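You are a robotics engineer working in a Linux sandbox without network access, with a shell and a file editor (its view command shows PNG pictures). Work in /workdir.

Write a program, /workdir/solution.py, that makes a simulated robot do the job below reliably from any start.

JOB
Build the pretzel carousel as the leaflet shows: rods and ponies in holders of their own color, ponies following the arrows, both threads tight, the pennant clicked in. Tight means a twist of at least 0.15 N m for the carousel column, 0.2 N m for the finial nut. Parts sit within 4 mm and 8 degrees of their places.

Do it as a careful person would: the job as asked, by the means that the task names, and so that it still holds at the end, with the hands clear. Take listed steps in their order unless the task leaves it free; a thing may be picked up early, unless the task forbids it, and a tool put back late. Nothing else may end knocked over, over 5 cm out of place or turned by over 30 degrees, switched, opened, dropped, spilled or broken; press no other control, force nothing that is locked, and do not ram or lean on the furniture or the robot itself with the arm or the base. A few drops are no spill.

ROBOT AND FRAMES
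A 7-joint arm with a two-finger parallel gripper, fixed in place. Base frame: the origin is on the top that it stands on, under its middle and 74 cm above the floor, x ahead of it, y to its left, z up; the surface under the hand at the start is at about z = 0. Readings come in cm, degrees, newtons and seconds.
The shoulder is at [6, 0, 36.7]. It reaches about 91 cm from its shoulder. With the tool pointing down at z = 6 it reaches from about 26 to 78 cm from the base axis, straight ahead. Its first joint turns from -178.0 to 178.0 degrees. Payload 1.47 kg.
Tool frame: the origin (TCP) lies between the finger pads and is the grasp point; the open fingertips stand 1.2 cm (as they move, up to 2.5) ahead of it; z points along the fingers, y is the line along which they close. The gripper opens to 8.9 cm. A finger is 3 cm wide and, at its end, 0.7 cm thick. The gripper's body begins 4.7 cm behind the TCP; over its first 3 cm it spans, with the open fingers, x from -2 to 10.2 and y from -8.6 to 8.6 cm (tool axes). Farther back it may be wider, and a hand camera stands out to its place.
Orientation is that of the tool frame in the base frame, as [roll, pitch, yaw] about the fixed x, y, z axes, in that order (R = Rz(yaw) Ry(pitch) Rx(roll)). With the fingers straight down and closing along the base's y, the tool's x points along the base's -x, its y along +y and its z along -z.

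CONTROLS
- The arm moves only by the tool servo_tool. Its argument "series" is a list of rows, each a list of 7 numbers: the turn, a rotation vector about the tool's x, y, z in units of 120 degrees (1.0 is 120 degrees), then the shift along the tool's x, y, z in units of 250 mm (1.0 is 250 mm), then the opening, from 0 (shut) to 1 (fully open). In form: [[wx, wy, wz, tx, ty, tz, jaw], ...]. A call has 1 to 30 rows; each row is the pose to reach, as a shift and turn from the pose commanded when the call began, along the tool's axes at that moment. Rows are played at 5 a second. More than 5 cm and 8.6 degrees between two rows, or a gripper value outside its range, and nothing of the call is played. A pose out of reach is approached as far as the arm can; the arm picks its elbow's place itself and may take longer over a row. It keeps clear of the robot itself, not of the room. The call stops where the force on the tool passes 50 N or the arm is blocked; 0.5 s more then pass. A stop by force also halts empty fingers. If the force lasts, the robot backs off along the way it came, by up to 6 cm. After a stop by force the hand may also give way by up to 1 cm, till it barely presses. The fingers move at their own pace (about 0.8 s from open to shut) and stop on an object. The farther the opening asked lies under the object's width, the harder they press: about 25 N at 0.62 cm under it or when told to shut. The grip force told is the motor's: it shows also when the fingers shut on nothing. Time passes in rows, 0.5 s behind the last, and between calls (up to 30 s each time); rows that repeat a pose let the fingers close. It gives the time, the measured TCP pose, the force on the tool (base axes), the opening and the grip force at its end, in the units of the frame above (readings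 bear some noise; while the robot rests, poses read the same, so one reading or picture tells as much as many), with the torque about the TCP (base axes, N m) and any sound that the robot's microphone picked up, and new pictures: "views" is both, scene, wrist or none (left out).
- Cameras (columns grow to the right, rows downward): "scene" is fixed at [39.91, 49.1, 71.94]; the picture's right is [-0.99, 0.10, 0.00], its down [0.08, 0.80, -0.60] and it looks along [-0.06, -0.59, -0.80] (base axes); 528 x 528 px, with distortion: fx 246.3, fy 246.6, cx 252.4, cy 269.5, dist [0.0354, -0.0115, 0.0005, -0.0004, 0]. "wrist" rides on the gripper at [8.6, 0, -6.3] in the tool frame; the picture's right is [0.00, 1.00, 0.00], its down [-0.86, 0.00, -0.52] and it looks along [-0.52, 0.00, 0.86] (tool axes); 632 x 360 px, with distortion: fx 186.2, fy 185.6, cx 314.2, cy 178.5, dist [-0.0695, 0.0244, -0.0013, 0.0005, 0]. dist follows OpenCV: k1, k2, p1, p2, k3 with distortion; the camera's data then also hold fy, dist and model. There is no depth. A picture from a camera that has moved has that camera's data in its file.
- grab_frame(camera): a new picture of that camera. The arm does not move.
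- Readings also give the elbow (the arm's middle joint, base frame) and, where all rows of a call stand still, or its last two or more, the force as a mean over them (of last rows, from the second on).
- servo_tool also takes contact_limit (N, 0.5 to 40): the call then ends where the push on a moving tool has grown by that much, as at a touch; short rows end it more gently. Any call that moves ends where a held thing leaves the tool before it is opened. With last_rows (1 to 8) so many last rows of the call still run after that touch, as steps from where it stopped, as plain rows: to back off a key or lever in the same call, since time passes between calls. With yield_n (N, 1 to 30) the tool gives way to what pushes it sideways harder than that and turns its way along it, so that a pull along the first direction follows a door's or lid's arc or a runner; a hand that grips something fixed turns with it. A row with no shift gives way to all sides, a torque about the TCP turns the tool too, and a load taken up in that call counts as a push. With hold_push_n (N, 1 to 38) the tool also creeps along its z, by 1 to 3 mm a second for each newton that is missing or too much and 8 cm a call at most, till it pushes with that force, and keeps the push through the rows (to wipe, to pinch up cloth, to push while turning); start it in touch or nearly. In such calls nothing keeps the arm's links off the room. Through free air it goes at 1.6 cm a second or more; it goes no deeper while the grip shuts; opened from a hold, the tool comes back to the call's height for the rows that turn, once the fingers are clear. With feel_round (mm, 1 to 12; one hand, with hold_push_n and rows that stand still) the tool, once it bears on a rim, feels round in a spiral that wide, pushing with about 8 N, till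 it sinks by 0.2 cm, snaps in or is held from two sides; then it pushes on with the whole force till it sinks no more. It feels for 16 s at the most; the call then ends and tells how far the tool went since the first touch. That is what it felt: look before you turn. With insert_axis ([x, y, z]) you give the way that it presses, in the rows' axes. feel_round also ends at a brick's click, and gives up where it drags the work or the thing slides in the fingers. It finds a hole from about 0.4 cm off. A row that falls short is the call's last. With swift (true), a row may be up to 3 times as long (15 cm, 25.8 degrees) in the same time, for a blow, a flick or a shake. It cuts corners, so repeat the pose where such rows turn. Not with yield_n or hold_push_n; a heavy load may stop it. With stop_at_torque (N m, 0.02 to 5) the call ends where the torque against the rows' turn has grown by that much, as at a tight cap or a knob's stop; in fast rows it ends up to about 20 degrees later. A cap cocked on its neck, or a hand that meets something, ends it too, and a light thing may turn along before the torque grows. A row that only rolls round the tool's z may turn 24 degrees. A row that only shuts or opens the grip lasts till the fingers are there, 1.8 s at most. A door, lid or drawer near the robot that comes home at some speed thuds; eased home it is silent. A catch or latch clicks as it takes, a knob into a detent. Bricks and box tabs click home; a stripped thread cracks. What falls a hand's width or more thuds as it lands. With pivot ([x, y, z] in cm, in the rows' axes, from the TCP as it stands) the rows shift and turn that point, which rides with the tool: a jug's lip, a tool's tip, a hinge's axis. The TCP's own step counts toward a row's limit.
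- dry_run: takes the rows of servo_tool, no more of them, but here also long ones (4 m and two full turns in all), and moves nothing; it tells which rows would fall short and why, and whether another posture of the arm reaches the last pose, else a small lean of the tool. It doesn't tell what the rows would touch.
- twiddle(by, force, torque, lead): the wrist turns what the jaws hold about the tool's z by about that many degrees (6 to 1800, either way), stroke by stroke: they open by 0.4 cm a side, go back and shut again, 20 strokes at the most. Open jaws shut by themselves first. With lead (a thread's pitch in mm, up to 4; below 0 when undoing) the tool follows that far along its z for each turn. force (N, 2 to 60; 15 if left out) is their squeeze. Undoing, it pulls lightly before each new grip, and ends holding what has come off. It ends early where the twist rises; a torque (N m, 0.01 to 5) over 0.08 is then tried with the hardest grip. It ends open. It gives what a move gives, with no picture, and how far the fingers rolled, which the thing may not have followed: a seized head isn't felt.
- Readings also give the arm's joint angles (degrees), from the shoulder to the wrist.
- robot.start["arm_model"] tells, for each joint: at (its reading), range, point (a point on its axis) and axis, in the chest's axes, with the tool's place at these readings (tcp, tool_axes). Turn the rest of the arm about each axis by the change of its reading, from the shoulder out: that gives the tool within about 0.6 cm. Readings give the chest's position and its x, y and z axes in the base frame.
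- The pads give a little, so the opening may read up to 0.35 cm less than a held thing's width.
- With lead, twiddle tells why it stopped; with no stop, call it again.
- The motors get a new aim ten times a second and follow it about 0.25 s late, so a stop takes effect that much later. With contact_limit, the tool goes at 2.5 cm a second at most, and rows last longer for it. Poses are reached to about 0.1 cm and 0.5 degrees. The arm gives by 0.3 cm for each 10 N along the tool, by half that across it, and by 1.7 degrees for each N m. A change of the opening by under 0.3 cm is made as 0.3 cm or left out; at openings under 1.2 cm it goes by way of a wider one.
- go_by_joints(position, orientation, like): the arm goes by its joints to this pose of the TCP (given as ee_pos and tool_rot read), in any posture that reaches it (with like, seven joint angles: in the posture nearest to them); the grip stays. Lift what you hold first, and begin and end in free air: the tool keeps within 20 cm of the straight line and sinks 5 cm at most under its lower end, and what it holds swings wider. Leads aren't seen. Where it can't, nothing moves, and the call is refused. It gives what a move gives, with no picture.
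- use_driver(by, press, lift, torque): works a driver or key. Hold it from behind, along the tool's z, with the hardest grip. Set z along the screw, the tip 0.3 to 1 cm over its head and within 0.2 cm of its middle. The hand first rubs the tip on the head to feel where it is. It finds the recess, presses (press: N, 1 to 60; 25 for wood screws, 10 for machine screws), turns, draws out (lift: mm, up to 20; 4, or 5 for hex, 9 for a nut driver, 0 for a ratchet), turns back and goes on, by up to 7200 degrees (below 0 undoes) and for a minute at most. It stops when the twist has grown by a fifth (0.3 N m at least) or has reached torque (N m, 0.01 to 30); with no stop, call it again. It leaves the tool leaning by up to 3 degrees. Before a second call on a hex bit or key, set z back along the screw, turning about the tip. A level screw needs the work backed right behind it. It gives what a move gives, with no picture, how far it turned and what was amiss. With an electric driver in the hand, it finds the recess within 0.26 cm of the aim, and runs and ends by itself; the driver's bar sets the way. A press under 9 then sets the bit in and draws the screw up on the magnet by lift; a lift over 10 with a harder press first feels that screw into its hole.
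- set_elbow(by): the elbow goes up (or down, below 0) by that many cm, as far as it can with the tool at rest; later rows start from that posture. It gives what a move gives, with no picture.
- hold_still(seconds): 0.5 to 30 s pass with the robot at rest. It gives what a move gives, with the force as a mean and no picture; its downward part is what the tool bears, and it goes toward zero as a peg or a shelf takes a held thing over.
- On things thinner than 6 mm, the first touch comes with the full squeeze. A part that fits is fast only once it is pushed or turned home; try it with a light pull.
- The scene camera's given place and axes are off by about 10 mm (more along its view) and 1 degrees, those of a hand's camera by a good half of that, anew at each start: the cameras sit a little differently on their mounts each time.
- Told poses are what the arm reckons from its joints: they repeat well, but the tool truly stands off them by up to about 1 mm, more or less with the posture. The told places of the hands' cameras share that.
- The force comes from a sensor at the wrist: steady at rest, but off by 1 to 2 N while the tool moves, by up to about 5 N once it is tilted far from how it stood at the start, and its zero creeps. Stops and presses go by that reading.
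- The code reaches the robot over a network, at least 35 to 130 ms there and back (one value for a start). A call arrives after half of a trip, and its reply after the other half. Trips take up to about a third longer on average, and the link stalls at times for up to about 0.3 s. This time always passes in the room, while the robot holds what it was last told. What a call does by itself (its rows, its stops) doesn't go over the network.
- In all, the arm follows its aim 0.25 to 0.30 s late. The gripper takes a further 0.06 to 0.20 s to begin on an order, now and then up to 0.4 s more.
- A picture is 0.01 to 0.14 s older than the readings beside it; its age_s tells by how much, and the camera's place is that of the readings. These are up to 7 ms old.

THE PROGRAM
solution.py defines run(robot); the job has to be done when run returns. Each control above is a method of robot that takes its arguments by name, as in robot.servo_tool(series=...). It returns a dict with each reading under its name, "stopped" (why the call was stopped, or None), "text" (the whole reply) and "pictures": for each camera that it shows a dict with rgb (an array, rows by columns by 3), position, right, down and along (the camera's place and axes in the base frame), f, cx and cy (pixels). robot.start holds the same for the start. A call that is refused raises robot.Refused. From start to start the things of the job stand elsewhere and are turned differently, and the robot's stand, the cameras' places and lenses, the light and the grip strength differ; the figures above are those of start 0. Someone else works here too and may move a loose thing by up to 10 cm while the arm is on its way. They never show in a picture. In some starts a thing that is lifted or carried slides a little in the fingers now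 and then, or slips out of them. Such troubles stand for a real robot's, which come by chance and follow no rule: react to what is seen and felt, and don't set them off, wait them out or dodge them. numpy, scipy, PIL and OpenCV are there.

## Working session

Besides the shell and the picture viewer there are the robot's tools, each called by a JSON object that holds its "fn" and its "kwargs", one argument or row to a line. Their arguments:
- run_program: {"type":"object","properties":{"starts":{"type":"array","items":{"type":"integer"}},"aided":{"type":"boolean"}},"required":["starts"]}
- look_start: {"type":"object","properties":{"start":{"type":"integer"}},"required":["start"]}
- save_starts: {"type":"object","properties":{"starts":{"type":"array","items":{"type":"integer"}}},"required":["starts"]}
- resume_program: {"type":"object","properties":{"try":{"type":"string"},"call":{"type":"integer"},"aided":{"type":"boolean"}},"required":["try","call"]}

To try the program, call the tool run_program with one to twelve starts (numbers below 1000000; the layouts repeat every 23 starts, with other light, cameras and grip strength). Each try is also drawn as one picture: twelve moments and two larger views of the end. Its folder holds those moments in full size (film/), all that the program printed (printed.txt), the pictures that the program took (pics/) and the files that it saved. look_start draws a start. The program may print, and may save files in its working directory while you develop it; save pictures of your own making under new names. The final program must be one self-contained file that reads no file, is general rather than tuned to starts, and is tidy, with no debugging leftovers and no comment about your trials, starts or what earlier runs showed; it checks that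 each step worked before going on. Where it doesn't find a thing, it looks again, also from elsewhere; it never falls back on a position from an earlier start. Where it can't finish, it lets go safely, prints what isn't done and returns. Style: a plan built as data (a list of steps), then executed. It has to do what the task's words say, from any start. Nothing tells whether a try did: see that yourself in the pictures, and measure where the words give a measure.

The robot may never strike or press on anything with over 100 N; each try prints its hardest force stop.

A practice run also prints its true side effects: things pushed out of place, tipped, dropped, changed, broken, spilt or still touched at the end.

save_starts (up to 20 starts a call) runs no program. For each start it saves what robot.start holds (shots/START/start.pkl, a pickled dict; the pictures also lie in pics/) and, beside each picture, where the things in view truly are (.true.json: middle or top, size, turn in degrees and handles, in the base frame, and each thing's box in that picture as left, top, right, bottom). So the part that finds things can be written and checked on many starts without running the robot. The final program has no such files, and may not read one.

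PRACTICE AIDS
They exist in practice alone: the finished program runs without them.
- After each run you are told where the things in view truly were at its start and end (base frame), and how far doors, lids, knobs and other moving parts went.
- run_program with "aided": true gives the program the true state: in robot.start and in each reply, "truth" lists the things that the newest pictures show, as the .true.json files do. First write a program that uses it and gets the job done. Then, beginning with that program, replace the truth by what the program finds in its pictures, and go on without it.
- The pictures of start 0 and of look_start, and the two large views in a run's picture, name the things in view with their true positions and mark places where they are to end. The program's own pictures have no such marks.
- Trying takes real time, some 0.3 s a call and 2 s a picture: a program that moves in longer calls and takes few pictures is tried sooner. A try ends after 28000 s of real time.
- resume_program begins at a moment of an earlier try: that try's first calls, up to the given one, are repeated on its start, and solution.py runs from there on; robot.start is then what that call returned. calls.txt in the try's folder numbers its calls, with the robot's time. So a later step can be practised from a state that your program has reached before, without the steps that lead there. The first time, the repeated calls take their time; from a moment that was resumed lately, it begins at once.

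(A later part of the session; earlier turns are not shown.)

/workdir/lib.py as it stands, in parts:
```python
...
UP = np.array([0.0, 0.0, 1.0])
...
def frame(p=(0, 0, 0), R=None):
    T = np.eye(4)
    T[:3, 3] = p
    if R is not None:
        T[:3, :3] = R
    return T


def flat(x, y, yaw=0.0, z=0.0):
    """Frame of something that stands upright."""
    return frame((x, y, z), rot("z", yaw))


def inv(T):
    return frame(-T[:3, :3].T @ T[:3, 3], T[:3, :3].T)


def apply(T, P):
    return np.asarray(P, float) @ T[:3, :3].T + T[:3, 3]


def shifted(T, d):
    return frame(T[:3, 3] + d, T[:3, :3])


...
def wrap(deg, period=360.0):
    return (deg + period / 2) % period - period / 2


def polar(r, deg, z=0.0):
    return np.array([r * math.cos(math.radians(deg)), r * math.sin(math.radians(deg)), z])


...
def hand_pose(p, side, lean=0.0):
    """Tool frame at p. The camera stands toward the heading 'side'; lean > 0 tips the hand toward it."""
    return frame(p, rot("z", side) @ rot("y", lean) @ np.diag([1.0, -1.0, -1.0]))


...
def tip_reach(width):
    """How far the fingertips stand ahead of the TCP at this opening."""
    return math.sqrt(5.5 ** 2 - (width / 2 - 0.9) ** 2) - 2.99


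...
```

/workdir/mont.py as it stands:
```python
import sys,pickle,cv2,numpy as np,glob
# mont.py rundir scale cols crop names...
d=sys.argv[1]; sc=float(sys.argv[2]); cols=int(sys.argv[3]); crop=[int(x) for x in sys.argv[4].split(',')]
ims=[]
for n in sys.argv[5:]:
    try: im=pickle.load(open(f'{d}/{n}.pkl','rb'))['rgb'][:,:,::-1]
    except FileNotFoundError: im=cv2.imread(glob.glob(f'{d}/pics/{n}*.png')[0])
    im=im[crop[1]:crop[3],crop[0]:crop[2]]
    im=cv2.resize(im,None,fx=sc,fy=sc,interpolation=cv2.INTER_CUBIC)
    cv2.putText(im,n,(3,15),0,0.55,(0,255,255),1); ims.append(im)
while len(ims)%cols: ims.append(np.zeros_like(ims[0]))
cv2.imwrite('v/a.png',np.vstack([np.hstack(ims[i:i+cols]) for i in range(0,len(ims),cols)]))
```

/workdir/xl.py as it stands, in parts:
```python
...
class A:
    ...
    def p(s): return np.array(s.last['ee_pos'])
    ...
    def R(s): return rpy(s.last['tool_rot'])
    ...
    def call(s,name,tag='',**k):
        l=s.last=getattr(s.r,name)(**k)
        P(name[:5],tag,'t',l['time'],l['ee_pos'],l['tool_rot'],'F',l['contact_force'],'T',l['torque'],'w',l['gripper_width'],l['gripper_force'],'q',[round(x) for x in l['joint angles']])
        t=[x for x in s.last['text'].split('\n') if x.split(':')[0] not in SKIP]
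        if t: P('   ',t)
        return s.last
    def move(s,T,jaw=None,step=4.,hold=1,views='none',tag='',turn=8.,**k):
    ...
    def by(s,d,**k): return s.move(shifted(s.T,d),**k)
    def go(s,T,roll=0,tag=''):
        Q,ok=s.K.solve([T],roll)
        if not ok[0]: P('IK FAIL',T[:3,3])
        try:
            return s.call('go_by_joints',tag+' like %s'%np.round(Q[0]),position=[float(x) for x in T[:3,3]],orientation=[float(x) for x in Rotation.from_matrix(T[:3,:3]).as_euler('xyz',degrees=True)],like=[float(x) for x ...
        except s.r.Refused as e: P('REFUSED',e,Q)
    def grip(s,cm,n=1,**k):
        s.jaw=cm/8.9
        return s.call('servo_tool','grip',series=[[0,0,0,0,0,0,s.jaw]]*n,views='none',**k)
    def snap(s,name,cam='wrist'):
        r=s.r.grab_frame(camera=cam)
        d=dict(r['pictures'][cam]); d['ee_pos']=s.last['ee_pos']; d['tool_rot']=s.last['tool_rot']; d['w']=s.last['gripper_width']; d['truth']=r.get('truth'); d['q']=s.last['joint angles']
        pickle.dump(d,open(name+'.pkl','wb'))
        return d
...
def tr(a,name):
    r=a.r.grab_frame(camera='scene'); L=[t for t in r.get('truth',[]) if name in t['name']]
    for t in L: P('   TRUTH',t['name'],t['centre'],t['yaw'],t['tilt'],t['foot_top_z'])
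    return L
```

```bash
cd /workdir && cat > solution.py <<'E'
import sys; sys.path.insert(0,'/workdir')
from xl import *
def corner_pose(p,side,lean,w,inset=0.0):
    # lowest finger corner at p
    T=hand_pose(p,side,lean); return T@frame((-np.sign(lean)*(1.5-inset),0,-tip_reach(w)))
def run(robot):
    a=A(robot); a.jaw=2.5/8.9
    a.grip(5); a.by((0,0,12))
    C=flat(47.08,1.24,-136)
    g=flat(63.43,14.46,-121.1)
    side=5
    G=corner_pose((63.43,14.46,0.7),side,36,2.8); G=shifted(G,polar(0.25,side))
    a.go(shifted(G,(0,0,22))); a.move(shifted(G,(0,0,4))); a.snap('g0')
    a.move(G,step=1.5,contact_limit=5); a.grip(0); a.snap('g1')
    H=inv(a.T)@g
    a.by((0,0,24)); a.call('hold_still',seconds=0.5); tr(a,'guide')
    def at(z,dx=0,dy=0): return flat(47.08+dx,1.24+dy,-136,z)@inv(H)
    a.move(at(21)); a.snap('g2'); tr(a,'guide')
    a.move(at(17.6,0.15,0.05),step=1,contact_limit=3)
    a.snap('g3')
    a.move(at(15,0.15,0.05),step=0.4,contact_limit=3); tr(a,'guide')
    if a.last['stopped']:
        ax=a.R.T@-UP
        a.call('servo_tool','feel',series=[[0,0,0,0,0,0,0]]*3,hold_push_n=5,feel_round=4,insert_axis=[float(x) for x in ax],views='none'); tr(a,'guide')
    a.move(shifted(a.T,(0,0,at(10.0)[2,3]-a.p[2])),step=0.5,contact_limit=4); tr(a,'guide'); a.snap('g4')
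    a.grip(5); tr(a,'guide')
    a.move(a.T@frame((0,0,-6))); a.by((0,0,12)); a.snap('g5'); tr(a,'guide')
E
cat runs/010_start21/calls.txt | tail -4
```

```text
45 166.3 s twiddle
46 166.4 s grab_frame
47 230.7 s twiddle
48 230.7 s grab_frame
```

{"fn": "resume_program", "kwargs": {
  "try": "010_start21",
  "call": 46,
  "aided": true
}}

```text
start 21: the program ran to its end; ended at 190 s after 27 calls; force stops 0; side effects: none; picture: runs/014_start21/film.png
truly, at the start (base frame, cm): carousel base middle [47.1, 1.3, 2.1], turned -136.0 degrees; rod guide middle [63.4, 14.5, 1.0], turned -121.0 degrees; pink pretzel rod middle [25.7, 0.3, 7.4], turned 40.0 degrees; white pretzel rod middle [33.1, -8.4, 7.4], turned 40.0 degrees; pink pretzel rod middle [28.2, -2.6, 7.4], turned 40.0 degrees; white pretzel rod middle [35.5, -11.3, 7.4], turned 40.0 degrees; pink pretzel rod middle [30.6, -5.5, 7.4], turned 40.0 degrees; white pretzel rod middle [38.0, -14.2, 7.4], turned 40.0 degrees; blue pony middle [16.3, -15.8, 4.0], turned -113.0 degrees; yellow pony middle [21.8, -18.2, 4.0], turned -113.0 degrees; purple pony middle [27.3, -20.6, 4.0], turned -113.0 degrees; blue pony middle [12.9, -23.7, 4.0], turned -113.0 degrees; yellow pony middle [18.4, -26.1, 4.0], turned -113.0 degrees; purple pony middle [23.9, -28.5, 4.0], turned -113.0 degrees; striped canopy middle [73.7, 31.1, 2.9], turned 48.0 degrees; carousel column middle [41.9, 27.0, 1.1], turned 32.0 degrees
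truly, at the end (base frame, cm): carousel base middle [47.1, 1.3, 2.1], turned -136.0 degrees; rod guide middle [63.4, 14.5, 1.0], turned -121.0 degrees; pink pretzel rod middle [25.7, 0.3, 7.4], turned 40.0 degrees; white pretzel rod middle [33.1, -8.4, 7.4], turned 40.0 degrees; pink pretzel rod middle [28.2, -2.6, 7.4], turned 40.0 degrees; white pretzel rod middle [35.5, -11.3, 7.4], turned 40.0 degrees; pink pretzel rod middle [30.6, -5.5, 7.4], turned 40.0 degrees; white pretzel rod middle [38.0, -14.2, 7.4], turned 40.0 degrees; blue pony middle [16.3, -15.8, 4.0], turned -113.0 degrees; yellow pony middle [21.8, -18.2, 4.0], turned -113.0 degrees; purple pony middle [27.3, -20.6, 4.0], turned -113.0 degrees; blue pony middle [12.9, -23.7, 4.0], turned -113.0 degrees; yellow pony middle [18.4, -26.1, 4.0], turned -113.0 degrees; purple pony middle [23.9, -28.5, 4.0], turned -113.0 degrees; striped canopy middle [73.7, 31.1, 2.9], turned 48.0 degrees; carousel column middle [47.1, 1.3, 11.2], turned -167.0 degrees
```

```bash
cd /workdir && cut -c1-300 runs/014_start21/log.txt; python3 mont.py runs/014_start21 1 3 0,0,632,360 g0 g1 g2 g3 g4 g5
```

```text
servo grip t 167.6 [47.08, 1.29, 16.22] [-180.0, 0.4, -15.8] F [0.1, -0.3, 0.0] T [0.05, 0.01, -0.01] w 4.99 0.1 q [4, 6, -2, 140, 1, 34, 17]
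    ['mean force: [0.07, -0.38, 0.06]']
servo  t 169.0 [47.08, 1.27, 28.21] [-180.0, 0.4, -15.8] F [0.2, -0.5, 0.1] T [0.09, 0.02, -0.02] w 4.99 0.1 q [4, -8, -2, 133, 0, 55, 18]
IK FAIL [63.92653235 14.50344095 25.59388564]
REFUSED it found no way there; nothing moved [[ 11.95266968  77.39067898   0.           6.86759702   4.92867925
  130.95485911   8.78046337]]
servo  t 171.6 [62.37, 13.35, 9.34] [179.3, 33.0, 3.0] F [0.0, 0.4, 0.1] T [-0.04, 0.0, 0.03] w 4.99 0.0 q [11, 83, 4, 22, 1, 108, 9]
    ['out of reach, approached as far as the arm can: row 8 (row 8: the arm is stretched; short by 2.6 cm and 3.0 degrees)']
servo  t 172.4 [62.37, 13.33, 9.24] [179.3, 33.0, 3.0] F [0.0, 0.2, 0.4] T [-0.01, -0.02, 0.02] w 4.99 0.0 q [11, 83, 4, 22, 1, 108, 9]
    ['out of reach, approached as far as the arm can: row 1 (row 1: the arm is stretched; short by 1.1 cm and 1.0 degrees)']
servo grip t 173.8 [62.37, 13.33, 9.25] [179.3, 33.0, 3.0] F [-0.2, 0.3, 0.3] T [-0.03, -0.04, 0.03] w 0.0 19.2 q [11, 83, 4, 22, 1, 108, 9]
    ['mean force: [-0.06, 0.26, 0.34]']
servo  t 175.2 [62.14, 13.21, 18.2] [179.3, 33.0, 2.9] F [0.2, 0.3, -0.1] T [-0.02, 0.04, 0.02] w 0.0 19.7 q [10, 74, 4, 23, 1, 116, 10]
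    ['out of reach, approached as far as the arm can: row 3 (row 3: the arm is stretched; short by 3.0 cm and 0.0 degrees)']
hold_  t 176.2 [62.1, 13.27, 18.19] [179.3, 33.0, 3.0] F [0.1, 0.3, 0.3] T [-0.03, -0.01, 0.02] w 0.0 20.0 q [10, 74, 4, 23, 1, 116, 10]
    ['mean force: [0.07, 0.16, 0.12]']
   TRUTH rod guide [63.4, 14.5, 1.0] -121.0 0 [0.0, 2.0]
servo  t 178.7 [45.75, 0.46, 30.29] [179.2, 33.1, -12.2] F [0.2, 0.0, -0.1] T [0.01, 0.04, -0.01] w 0.0 19.6 q [-3, 15, 1, 102, 4, 96, 9]
   TRUTH rod guide [63.4, 14.5, 1.0] -121.0 0 [0.0, 2.0]
servo  t 180.9 [45.87, 0.47, 26.79] [179.4, 32.8, -12.0] F [0.1, 0.0, 0.3] T [0.0, -0.01, -0.01] w 0.0 20.1 q [-3, 17, 1, 105, 4, 90, 8]
servo  t 183.2 [45.92, 0.46, 24.25] [179.4, 32.9, -11.5] F [-0.1, -0.1, 0.3] T [0.01, -0.02, -0.02] w 0.0 19.7 q [-3, 19, 1, 107, 4, 87, 8]
   TRUTH rod guide [63.4, 14.5, 1.0] -121.0 0 [0.0, 2.0]
servo  t 185.9 [45.85, 0.43, 20.08] [179.4, 32.9, -11.5] F [-0.5, 0.0, 0.1] T [0.01, 0.03, -0.01] w 0.0 19.6 q [-3, 22, 1, 110, 4, 81, 7]
    ["stopped in row 10: the force on the tool changed by as much as was asked; the commanded pose now lies on the row's line, as far along as the tool got"]
   TRUTH rod guide [63.4, 14.5, 1.0] -121.0 0 [0.0, 2.0]
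servo grip t 187.4 [46.13, 0.03, 20.41] [179.8, 32.7, -11.9] F [0.1, -6.3, 5.5] T [0.15, -0.07, -0.11] w 4.99 0.1 q [-3, 22, 0, 109, 5, 81, 7]
    ['mean force: [-0.53, -4.87, 4.91]']
   TRUTH rod guide [63.4, 14.5, 1.0] -121.0 0 [0.0, 2.0]
servo  t 188.6 [49.2, -0.12, 25.14] [179.5, 33.0, -11.6] F [0.1, -0.2, 0.0] T [0.04, 0.02, -0.02] w 5.04 0.1 q [-3, 24, 0, 97, 4, 91, 8]
servo  t 190.0 [49.19, -0.15, 37.24] [179.5, 32.9, -11.6] F [0.0, 0.1, 0.1] T [-0.01, 0.01, 0.0] w 5.04 0.1 q [-3, 20, 0, 84, 4, 109, 9]
   TRUTH rod guide [63.4, 14.5, 1.0] -121.0 0 [0.0, 2.0]
```

View /workdir/v/a.png

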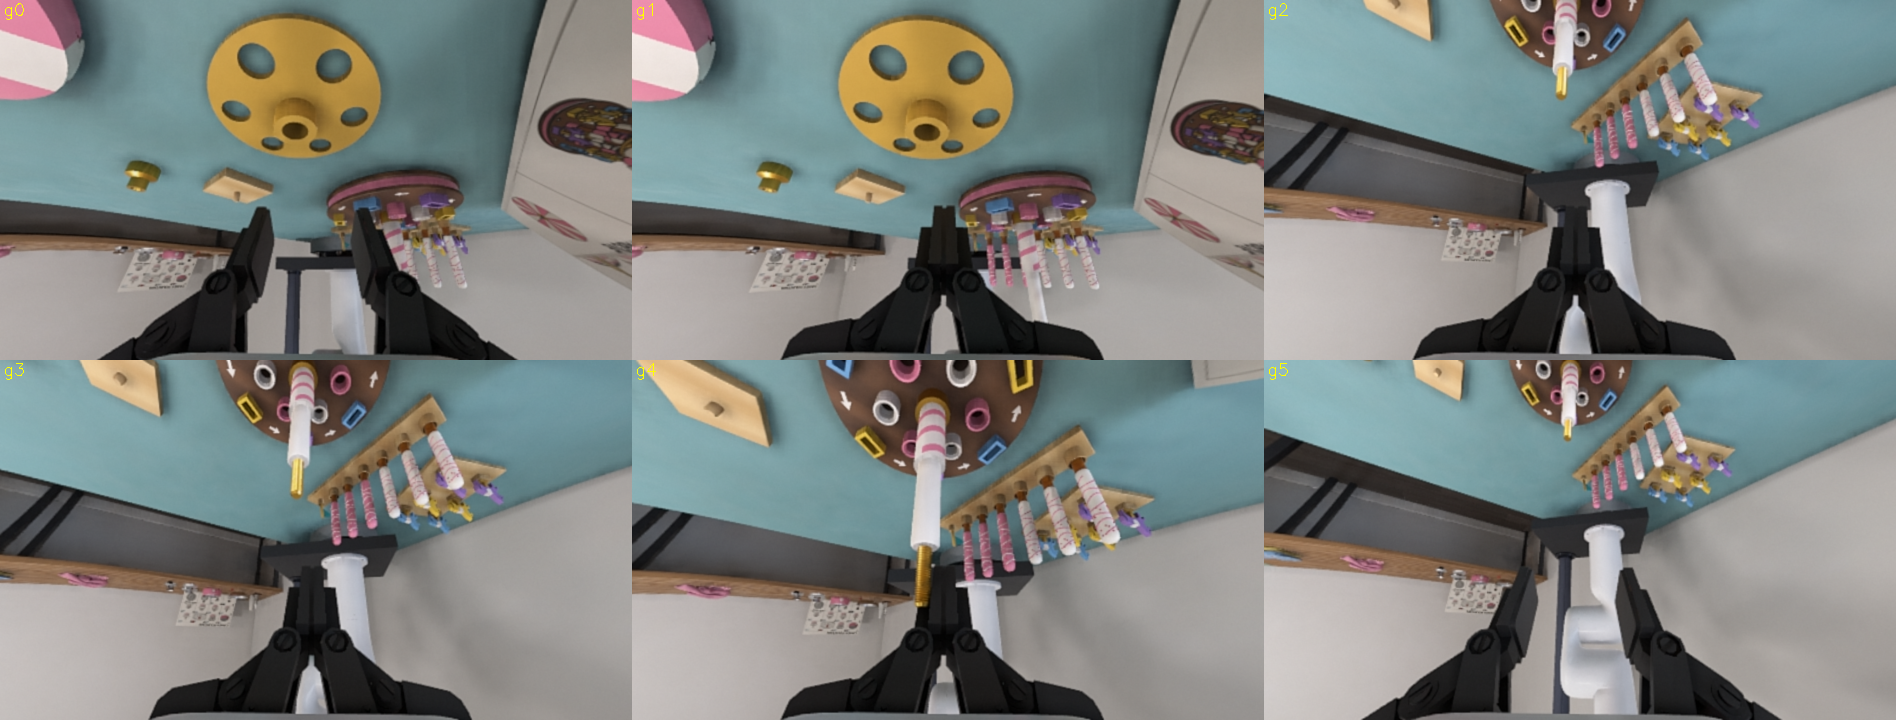

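```bash
cd /workdir && sed -i 's/side=5$/side=15/; s/side,36,2.8); G=shifted(G,polar(0.25,side))/side,-36,2.8); G=shifted(G,polar(-0.25,side))/' solution.py && cat >> xl.py <<'E'
def corner_pose(p,side,lean,w,inset=0.0):
    T=hand_pose(p,side,lean); return T@frame((-np.sign(lean)*(1.5-inset),0,-tip_reach(w)))
E
python3 - <<'E'
from xl import *
T=corner_pose((0,0,0),0,36,2.8); print(apply(T,[(1.5,0,2.5),(-1.5,0,2.5)]))
T=corner_pose((0,0,0),0,-36,2.8); print(apply(T,[(1.5,0,2.5),(-1.5,0,2.5)]))
E
```

```text
[[-0.00750862  0.         -0.01033473]
 [-2.4345596   0.          1.75302103]]
[[ 2.4345596   0.          1.75302103]
 [ 0.00750862  0.         -0.01033473]]
```

{"fn": "resume_program", "kwargs": {
  "try": "010_start21",
  "call": 46,
  "aided": true
}}

```text
start 21: the program ran to its end; ended at 199 s after 29 calls; force stops 0; side effects: none; picture: runs/015_start21/film.png
truly, at the start (base frame, cm): carousel base middle [47.1, 1.3, 2.1], turned -136.0 degrees; rod guide middle [63.4, 14.5, 1.0], turned -121.0 degrees; pink pretzel rod middle [25.7, 0.3, 7.4], turned 40.0 degrees; white pretzel rod middle [33.1, -8.4, 7.4], turned 40.0 degrees; pink pretzel rod middle [28.2, -2.6, 7.4], turned 40.0 degrees; white pretzel rod middle [35.5, -11.3, 7.4], turned 40.0 degrees; pink pretzel rod middle [30.6, -5.5, 7.4], turned 40.0 degrees; white pretzel rod middle [38.0, -14.2, 7.4], turned 40.0 degrees; blue pony middle [16.3, -15.8, 4.0], turned -113.0 degrees; yellow pony middle [21.8, -18.2, 4.0], turned -113.0 degrees; purple pony middle [27.3, -20.6, 4.0], turned -113.0 degrees; blue pony middle [12.9, -23.7, 4.0], turned -113.0 degrees; yellow pony middle [18.4, -26.1, 4.0], turned -113.0 degrees; purple pony middle [23.9, -28.5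, 4.0], turned -113.0 degrees; striped canopy middle [73.7, 31.1, 2.9], turned 48.0 degrees; carousel column middle [41.9, 27.0, 1.1], turned 32.0 degrees
truly, at the end (base frame, cm): carousel base middle [47.1, 1.3, 2.1], turned -136.0 degrees; rod guide middle [47.1, 1.2, 11.4], turned -135.0 degrees; pink pretzel rod middle [25.7, 0.3, 7.4], turned 40.0 degrees; white pretzel rod middle [33.1, -8.4, 7.4], turned 40.0 degrees; pink pretzel rod middle [28.2, -2.6, 7.4], turned 40.0 degrees; white pretzel rod middle [35.5, -11.3, 7.4], turned 40.0 degrees; pink pretzel rod middle [30.6, -5.5, 7.4], turned 40.0 degrees; white pretzel rod middle [38.0, -14.2, 7.4], turned 40.0 degrees; blue pony middle [16.3, -15.8, 4.0], turned -113.0 degrees; yellow pony middle [21.8, -18.2, 4.0], turned -113.0 degrees; purple pony middle [27.3, -20.6, 4.0], turned -113.0 degrees; blue pony middle [12.9, -23.7, 4.0], turned -113.0 degrees; yellow pony middle [18.4, -26.1, 4.0], turned -113.0 degrees; purple pony middle [23.9, -28.5, 4.0], turned -113.0 degrees; striped canopy middle [73.7, 31.1, 2.9], turned 48.0 degrees; carousel column middle [47.1, 1.3, 11.2], turned -167.0 degrees
```

```bash
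cd /workdir && cut -c1-300 runs/015_start21/log.txt; python3 mont.py runs/015_start21 1 3 0,0,632,360 g0 g1 g2 g3 g4 g5
```

```text
servo grip t 167.6 [47.08, 1.29, 16.22] [-180.0, 0.4, -15.8] F [0.0, -0.4, 0.0] T [0.06, 0.0, -0.01] w 4.99 0.1 q [4, 6, -2, 140, 1, 34, 17]
    ['mean force: [0.07, -0.38, 0.06]']
servo  t 169.0 [47.06, 1.24, 28.24] [-180.0, 0.4, -15.8] F [0.1, -0.5, 0.1] T [0.09, 0.02, -0.01] w 4.99 0.1 q [4, -8, -2, 133, 0, 55, 18]
go_by  like [ 15.  13.   0. 131.   6.   0.  -6.] t 170.8 [63.02, 14.3, 25.55] [179.8, -35.7, 15.1] F [0.0, -0.3, 0.6] T [0.01, 0.05, 0.0] w 4.99 0.0 q [16, 13, -1, 131, 6, 1, -6]
servo  t 172.6 [62.94, 14.45, 7.62] [180.0, -36.1, 14.9] F [-0.1, 0.2, 0.8] T [-0.04, 0.06, -0.04] w 4.99 0.1 q [10, 42, 5, 126, 6, -24, -8]
servo  t 175.1 [62.96, 14.31, 3.55] [180.0, -36.1, 14.9] F [0.0, -0.3, 0.7] T [0.02, 0.06, 0.02] w 4.99 0.2 q [10, 49, 5, 123, 5, -28, -8]
servo grip t 176.3 [62.95, 14.32, 3.55] [-179.9, -36.1, 14.9] F [-0.3, -0.1, 0.9] T [0.03, 0.04, 0.0] w 2.71 27.9 q [10, 49, 5, 123, 5, -28, -8]
    ['mean force: [-0.17, -0.13, 0.76]']
servo  t 178.3 [62.89, 14.28, 27.62] [180.0, -36.1, 14.9] F [0.1, -0.3, 0.1] T [0.02, 0.06, 0.01] w 2.71 28.2 q [16, 10, -1, 131, 5, 3, -5]
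hold_  t 179.4 [62.9, 14.3, 27.59] [180.0, -36.1, 15.0] F [0.0, -0.2, 0.1] T [0.01, 0.05, 0.0] w 2.71 27.8 q [16, 10, -1, 130, 5, 3, -5]
    ['mean force: [0.07, -0.24, 0.11]']
   TRUTH rod guide [63.4, 14.5, 25.0] -121.0 0 [24.0, 26.0]
servo  t 181.4 [46.61, 1.25, 24.53] [-179.6, -36.3, 0.0] F [0.1, 0.2, 0.3] T [-0.02, 0.08, -0.03] w 2.71 27.8 q [-4, -16, 1, 167, -21, -8, 18]
   TRUTH rod guide [47.2, 1.3, 22.0] -135.0 0 [20.9, 23.0]
servo  t 183.7 [46.76, 1.2, 21.13] [-179.7, -35.8, -0.4] F [0.0, -0.3, 0.3] T [0.03, 0.07, 0.01] w 2.71 28.4 q [-22, -8, 21, 168, -10, -16, 11]
servo  t 185.2 [46.74, 1.28, 20.02] [179.7, -35.9, 0.1] F [-0.2, 0.1, 0.7] T [-0.03, 0.08, -0.04] w 2.71 27.8 q [-26, -5, 29, 168, 0, -20, 3]
    ["stopped in row 5: the force on the tool changed by as much as was asked; the commanded pose now lies on the row's line, as far along as the tool got"]
   TRUTH rod guide [47.3, 1.3, 17.5] -136.0 1 [16.4, 18.6]
servo feel t 193.3 [46.56, 1.24, 13.97] [179.7, -36.7, 0.4] F [-0.1, 0.1, 0.7] T [-0.02, 0.05, -0.03] w 2.71 27.7 q [-21, 17, 27, 166, 15, -39, -13]
    ['mean force: [-0.53, -0.17, 1.46]', 'the tool went since the first touch: [-0.17, -0.05, -6.0]', 'stopped in row 3: it sank and bears again, or is held from two sides; the commanded pose is now the measured one']
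   TRUTH rod guide [47.1, 1.2, 11.4] -135.0 1 [10.3, 12.6]
servo  t 194.3 [46.57, 1.24, 13.97] [179.7, -36.6, 0.4] F [-0.5, 0.0, 1.4] T [0.0, 0.07, -0.02] w 2.71 27.6 q [-21, 17, 27, 166, 15, -39, -12]
    ["stopped in row 2: the force on the tool changed by as much as was asked; the commanded pose now lies on the row's line, as far along as the tool got"]
   TRUTH rod guide [47.1, 1.2, 11.4] -135.0 1 [10.3, 12.6]
servo grip t 195.7 [46.57, 1.24, 13.97] [179.7, -36.6, 0.4] F [-0.2, -0.1, 0.6] T [0.01, 0.04, 0.0] w 5.04 0.0 q [-21, 17, 27, 166, 15, -39, -12]
    ['mean force: [-0.11, -0.06, 0.81]']
   TRUTH rod guide [47.1, 1.2, 11.4] -135.0 0 [10.4, 12.4]
servo  t 196.9 [43.0, 1.24, 18.77] [179.7, -36.6, 0.5] F [0.1, 0.0, 0.2] T [0.0, 0.03, -0.02] w 5.04 0.1 q [-26, -6, 29, 175, -2, -26, 5]
servo  t 198.5 [42.96, 1.2, 30.81] [179.8, -36.7, 0.4] F [0.2, 0.4, 0.2] T [-0.05, 0.05, -0.05] w 5.04 0.1 q [9, -40, -12, 170, -25, 14, 19]
   TRUTH rod guide [47.1, 1.2, 11.4] -135.0 0 [10.4, 12.4]
```

View /workdir/v/a.png

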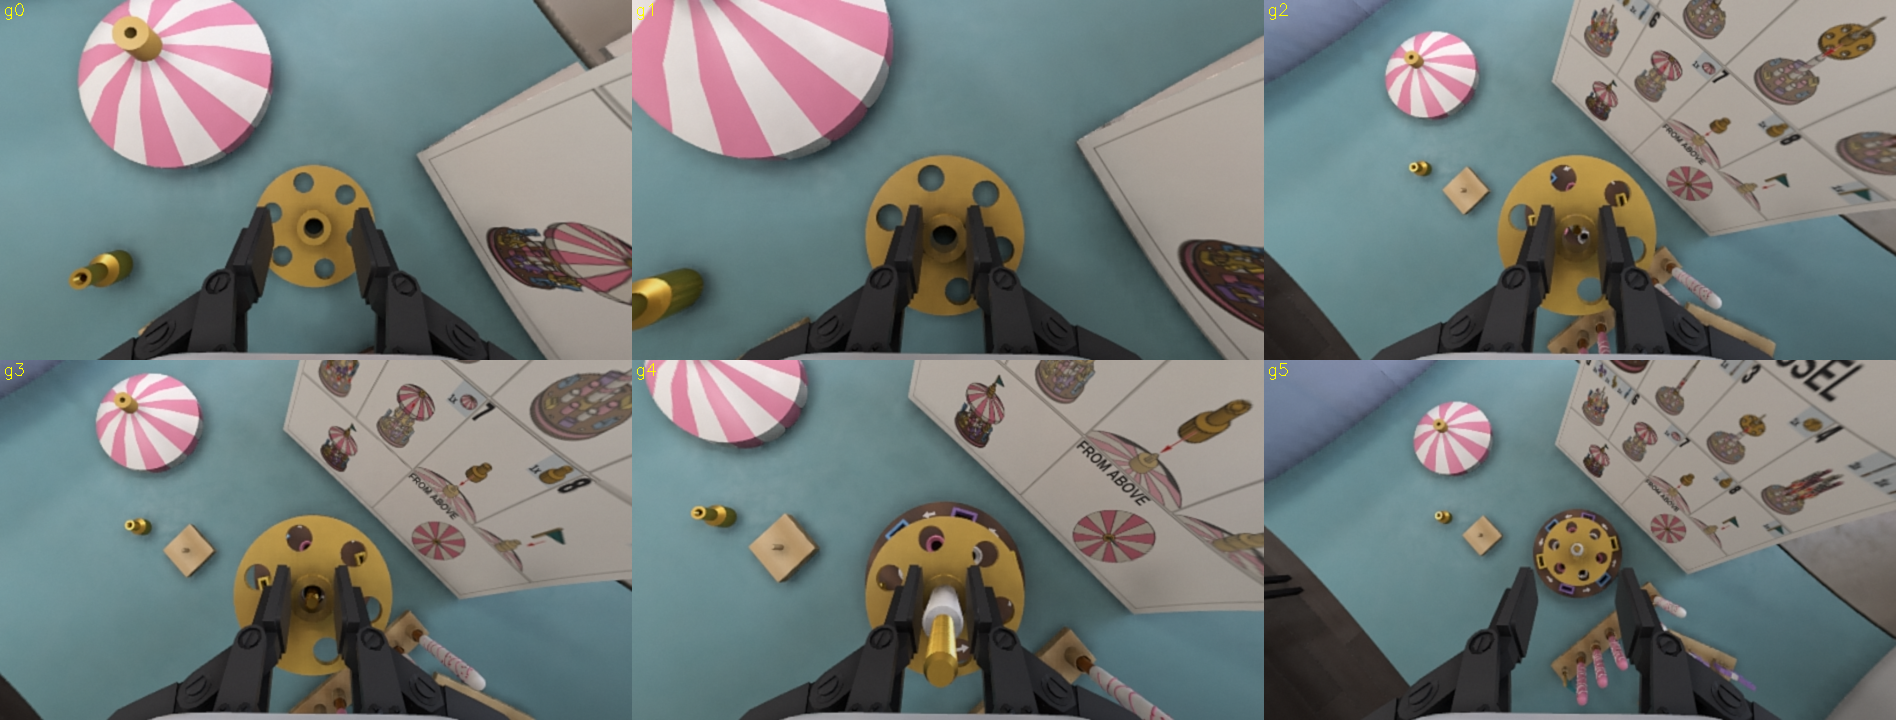

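```bash
cd /workdir && cat > solution.py <<'E'
import sys; sys.path.insert(0,'/workdir')
from xl import *
def run(robot):
    a=A(robot); a.jaw=5/8.9
    C=flat(47.08,1.24,-136)
    rods=[np.array([25.7,0.3,0])+polar(3.8*k,-49.7) for k in range(6)]
    for k,ang,off in ((2,30,(0,0)),(1,150,(0.2,0)),(0,270,(0,0.3)),(3,90,(0,0)),(4,210,(-0.25,0)),(5,330,(0,0))):
        G=hand_pose(rods[k]+UP*13.6,-49.7)
        a.go(shifted(G,(0,0,15))); a.move(shifted(G,(0,0,4)),jaw=3/8.9); a.move(G,contact_limit=5); a.grip(0)
        a.by((0,0,3),step=1); a.by((0,0,12)); a.snap(f'r{k}')
        c=apply(C,polar(4.01,ang))+(*off,0); side=wrap(-136+ang,180)
        a.move(hand_pose(c+UP*(12.4+14),side)); a.snap(f's{k}')
        a.move(hand_pose(c+UP*(12.4+11.5),side))
        a.move(hand_pose(c+UP*(12.4+2.0),side),step=0.5,contact_limit=3,tag='IN')
        a.grip(2.6); a.by((0,0,12)); tr(a,'pretzel rod' if k==5 else 'guide')
    # pony
    Pn=flat(23.9,-28.5,-113,1.0)
    g=corner_pose((0,0,1.9),-90,12,5.3); g=shifted(g,(0,-2.0,0))
    a.go(shifted(Pn@g,(0,0,25))); a.move(shifted(Pn@g,(0,0,6)),jaw=6.4/8.9); a.snap('p0'); a.move(Pn@g,step=1,contact_limit=4); a.snap('p1')
    a.grip(0); a.snap('p2'); a.by((0,0,3),step=1); a.by((0,0,22)); a.snap('p3'); tr(a,'purple')
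    S=C@flat(0,0,120)@flat(7.44,0,90,2.6)
    a.go(shifted(S@g,polar(4,-16,20))); a.snap('p4'); a.move(shifted(S@g,polar(4,-16,5))); a.move(shifted(S@g,(0,0,2.5)),contact_limit=4); a.snap('p5')
    a.move(shifted(S@g,(0,0,-0.5)),step=0.4,contact_limit=3,tag='IN'); tr(a,'purple')
    a.grip(6.2); a.move(a.T@frame((0,0,-6))); a.by((0,0,15)); tr(a,'purple')
E
tail -2 runs/015_start21/calls.txt
```

```text
74 198.5 s grab_frame
75 198.6 s grab_frame
```

{"fn": "resume_program", "kwargs": {
  "try": "015_start21",
  "call": 75,
  "aided": true
}}

```text
start 21: the program ran to its end; ended at 342 s after 106 calls; force stops 0; side effects: none; picture: runs/016_start21/film.png
truly, at the start (base frame, cm): carousel base middle [47.1, 1.3, 2.1], turned -136.0 degrees; rod guide middle [63.4, 14.5, 1.0], turned -121.0 degrees; pink pretzel rod middle [25.7, 0.3, 7.4], turned 40.0 degrees; white pretzel rod middle [33.1, -8.4, 7.4], turned 40.0 degrees; pink pretzel rod middle [28.2, -2.6, 7.4], turned 40.0 degrees; white pretzel rod middle [35.5, -11.3, 7.4], turned 40.0 degrees; pink pretzel rod middle [30.6, -5.5, 7.4], turned 40.0 degrees; white pretzel rod middle [38.0, -14.2, 7.4], turned 40.0 degrees; blue pony middle [16.3, -15.8, 4.0], turned -113.0 degrees; yellow pony middle [21.8, -18.2, 4.0], turned -113.0 degrees; purple pony middle [27.3, -20.6, 4.0], turned -113.0 degrees; blue pony middle [12.9, -23.7, 4.0], turned -113.0 degrees; yellow pony middle [18.4, -26.1, 4.0], turned -113.0 degrees; purple pony middle [23.9, -28.5, 4.0], turned -113.0 degrees; striped canopy middle [73.7, 31.1, 2.9], turned 48.0 degrees; carousel column middle [41.9, 27.0, 1.1], turned 32.0 degrees
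truly, at the end (base frame, cm): carousel base middle [47.1, 1.3, 2.1], turned -136.0 degrees; rod guide middle [47.1, 1.3, 11.4], turned -111.0 degrees; pink pretzel rod middle [43.5, 3.1, 8.7], turned 41.0 degrees; white pretzel rod middle [44.1, -8.6, 2.8], turned -31.0 degrees; pink pretzel rod middle [50.2, 0.4, 11.7], turned 123.0 degrees; white pretzel rod middle [54.0, 12.7, 2.1], turned 18.0 degrees; pink pretzel rod middle [47.2, -2.7, 8.7], turned 158.0 degrees; white pretzel rod middle [43.2, 0.2, 17.1], turned 104.0 degrees; blue pony middle [16.3, -15.8, 4.0], turned -114.0 degrees; yellow pony middle [21.8, -18.2, 4.0], turned -114.0 degrees; purple pony middle [27.3, -20.7, 4.0], turned -114.0 degrees; blue pony middle [12.9, -23.7, 4.0], turned -114.0 degrees; yellow pony middle [18.4, -26.1, 4.0], turned -114.0 degrees; purple pony middle [54.2, -0.7, 5.6], turned 74.0 degrees; striped canopy middle [73.7, 31.1, 2.9], turned 48.0 degrees; carousel column middle [47.1, 1.3, 11.2], turned -167.0 degrees
```

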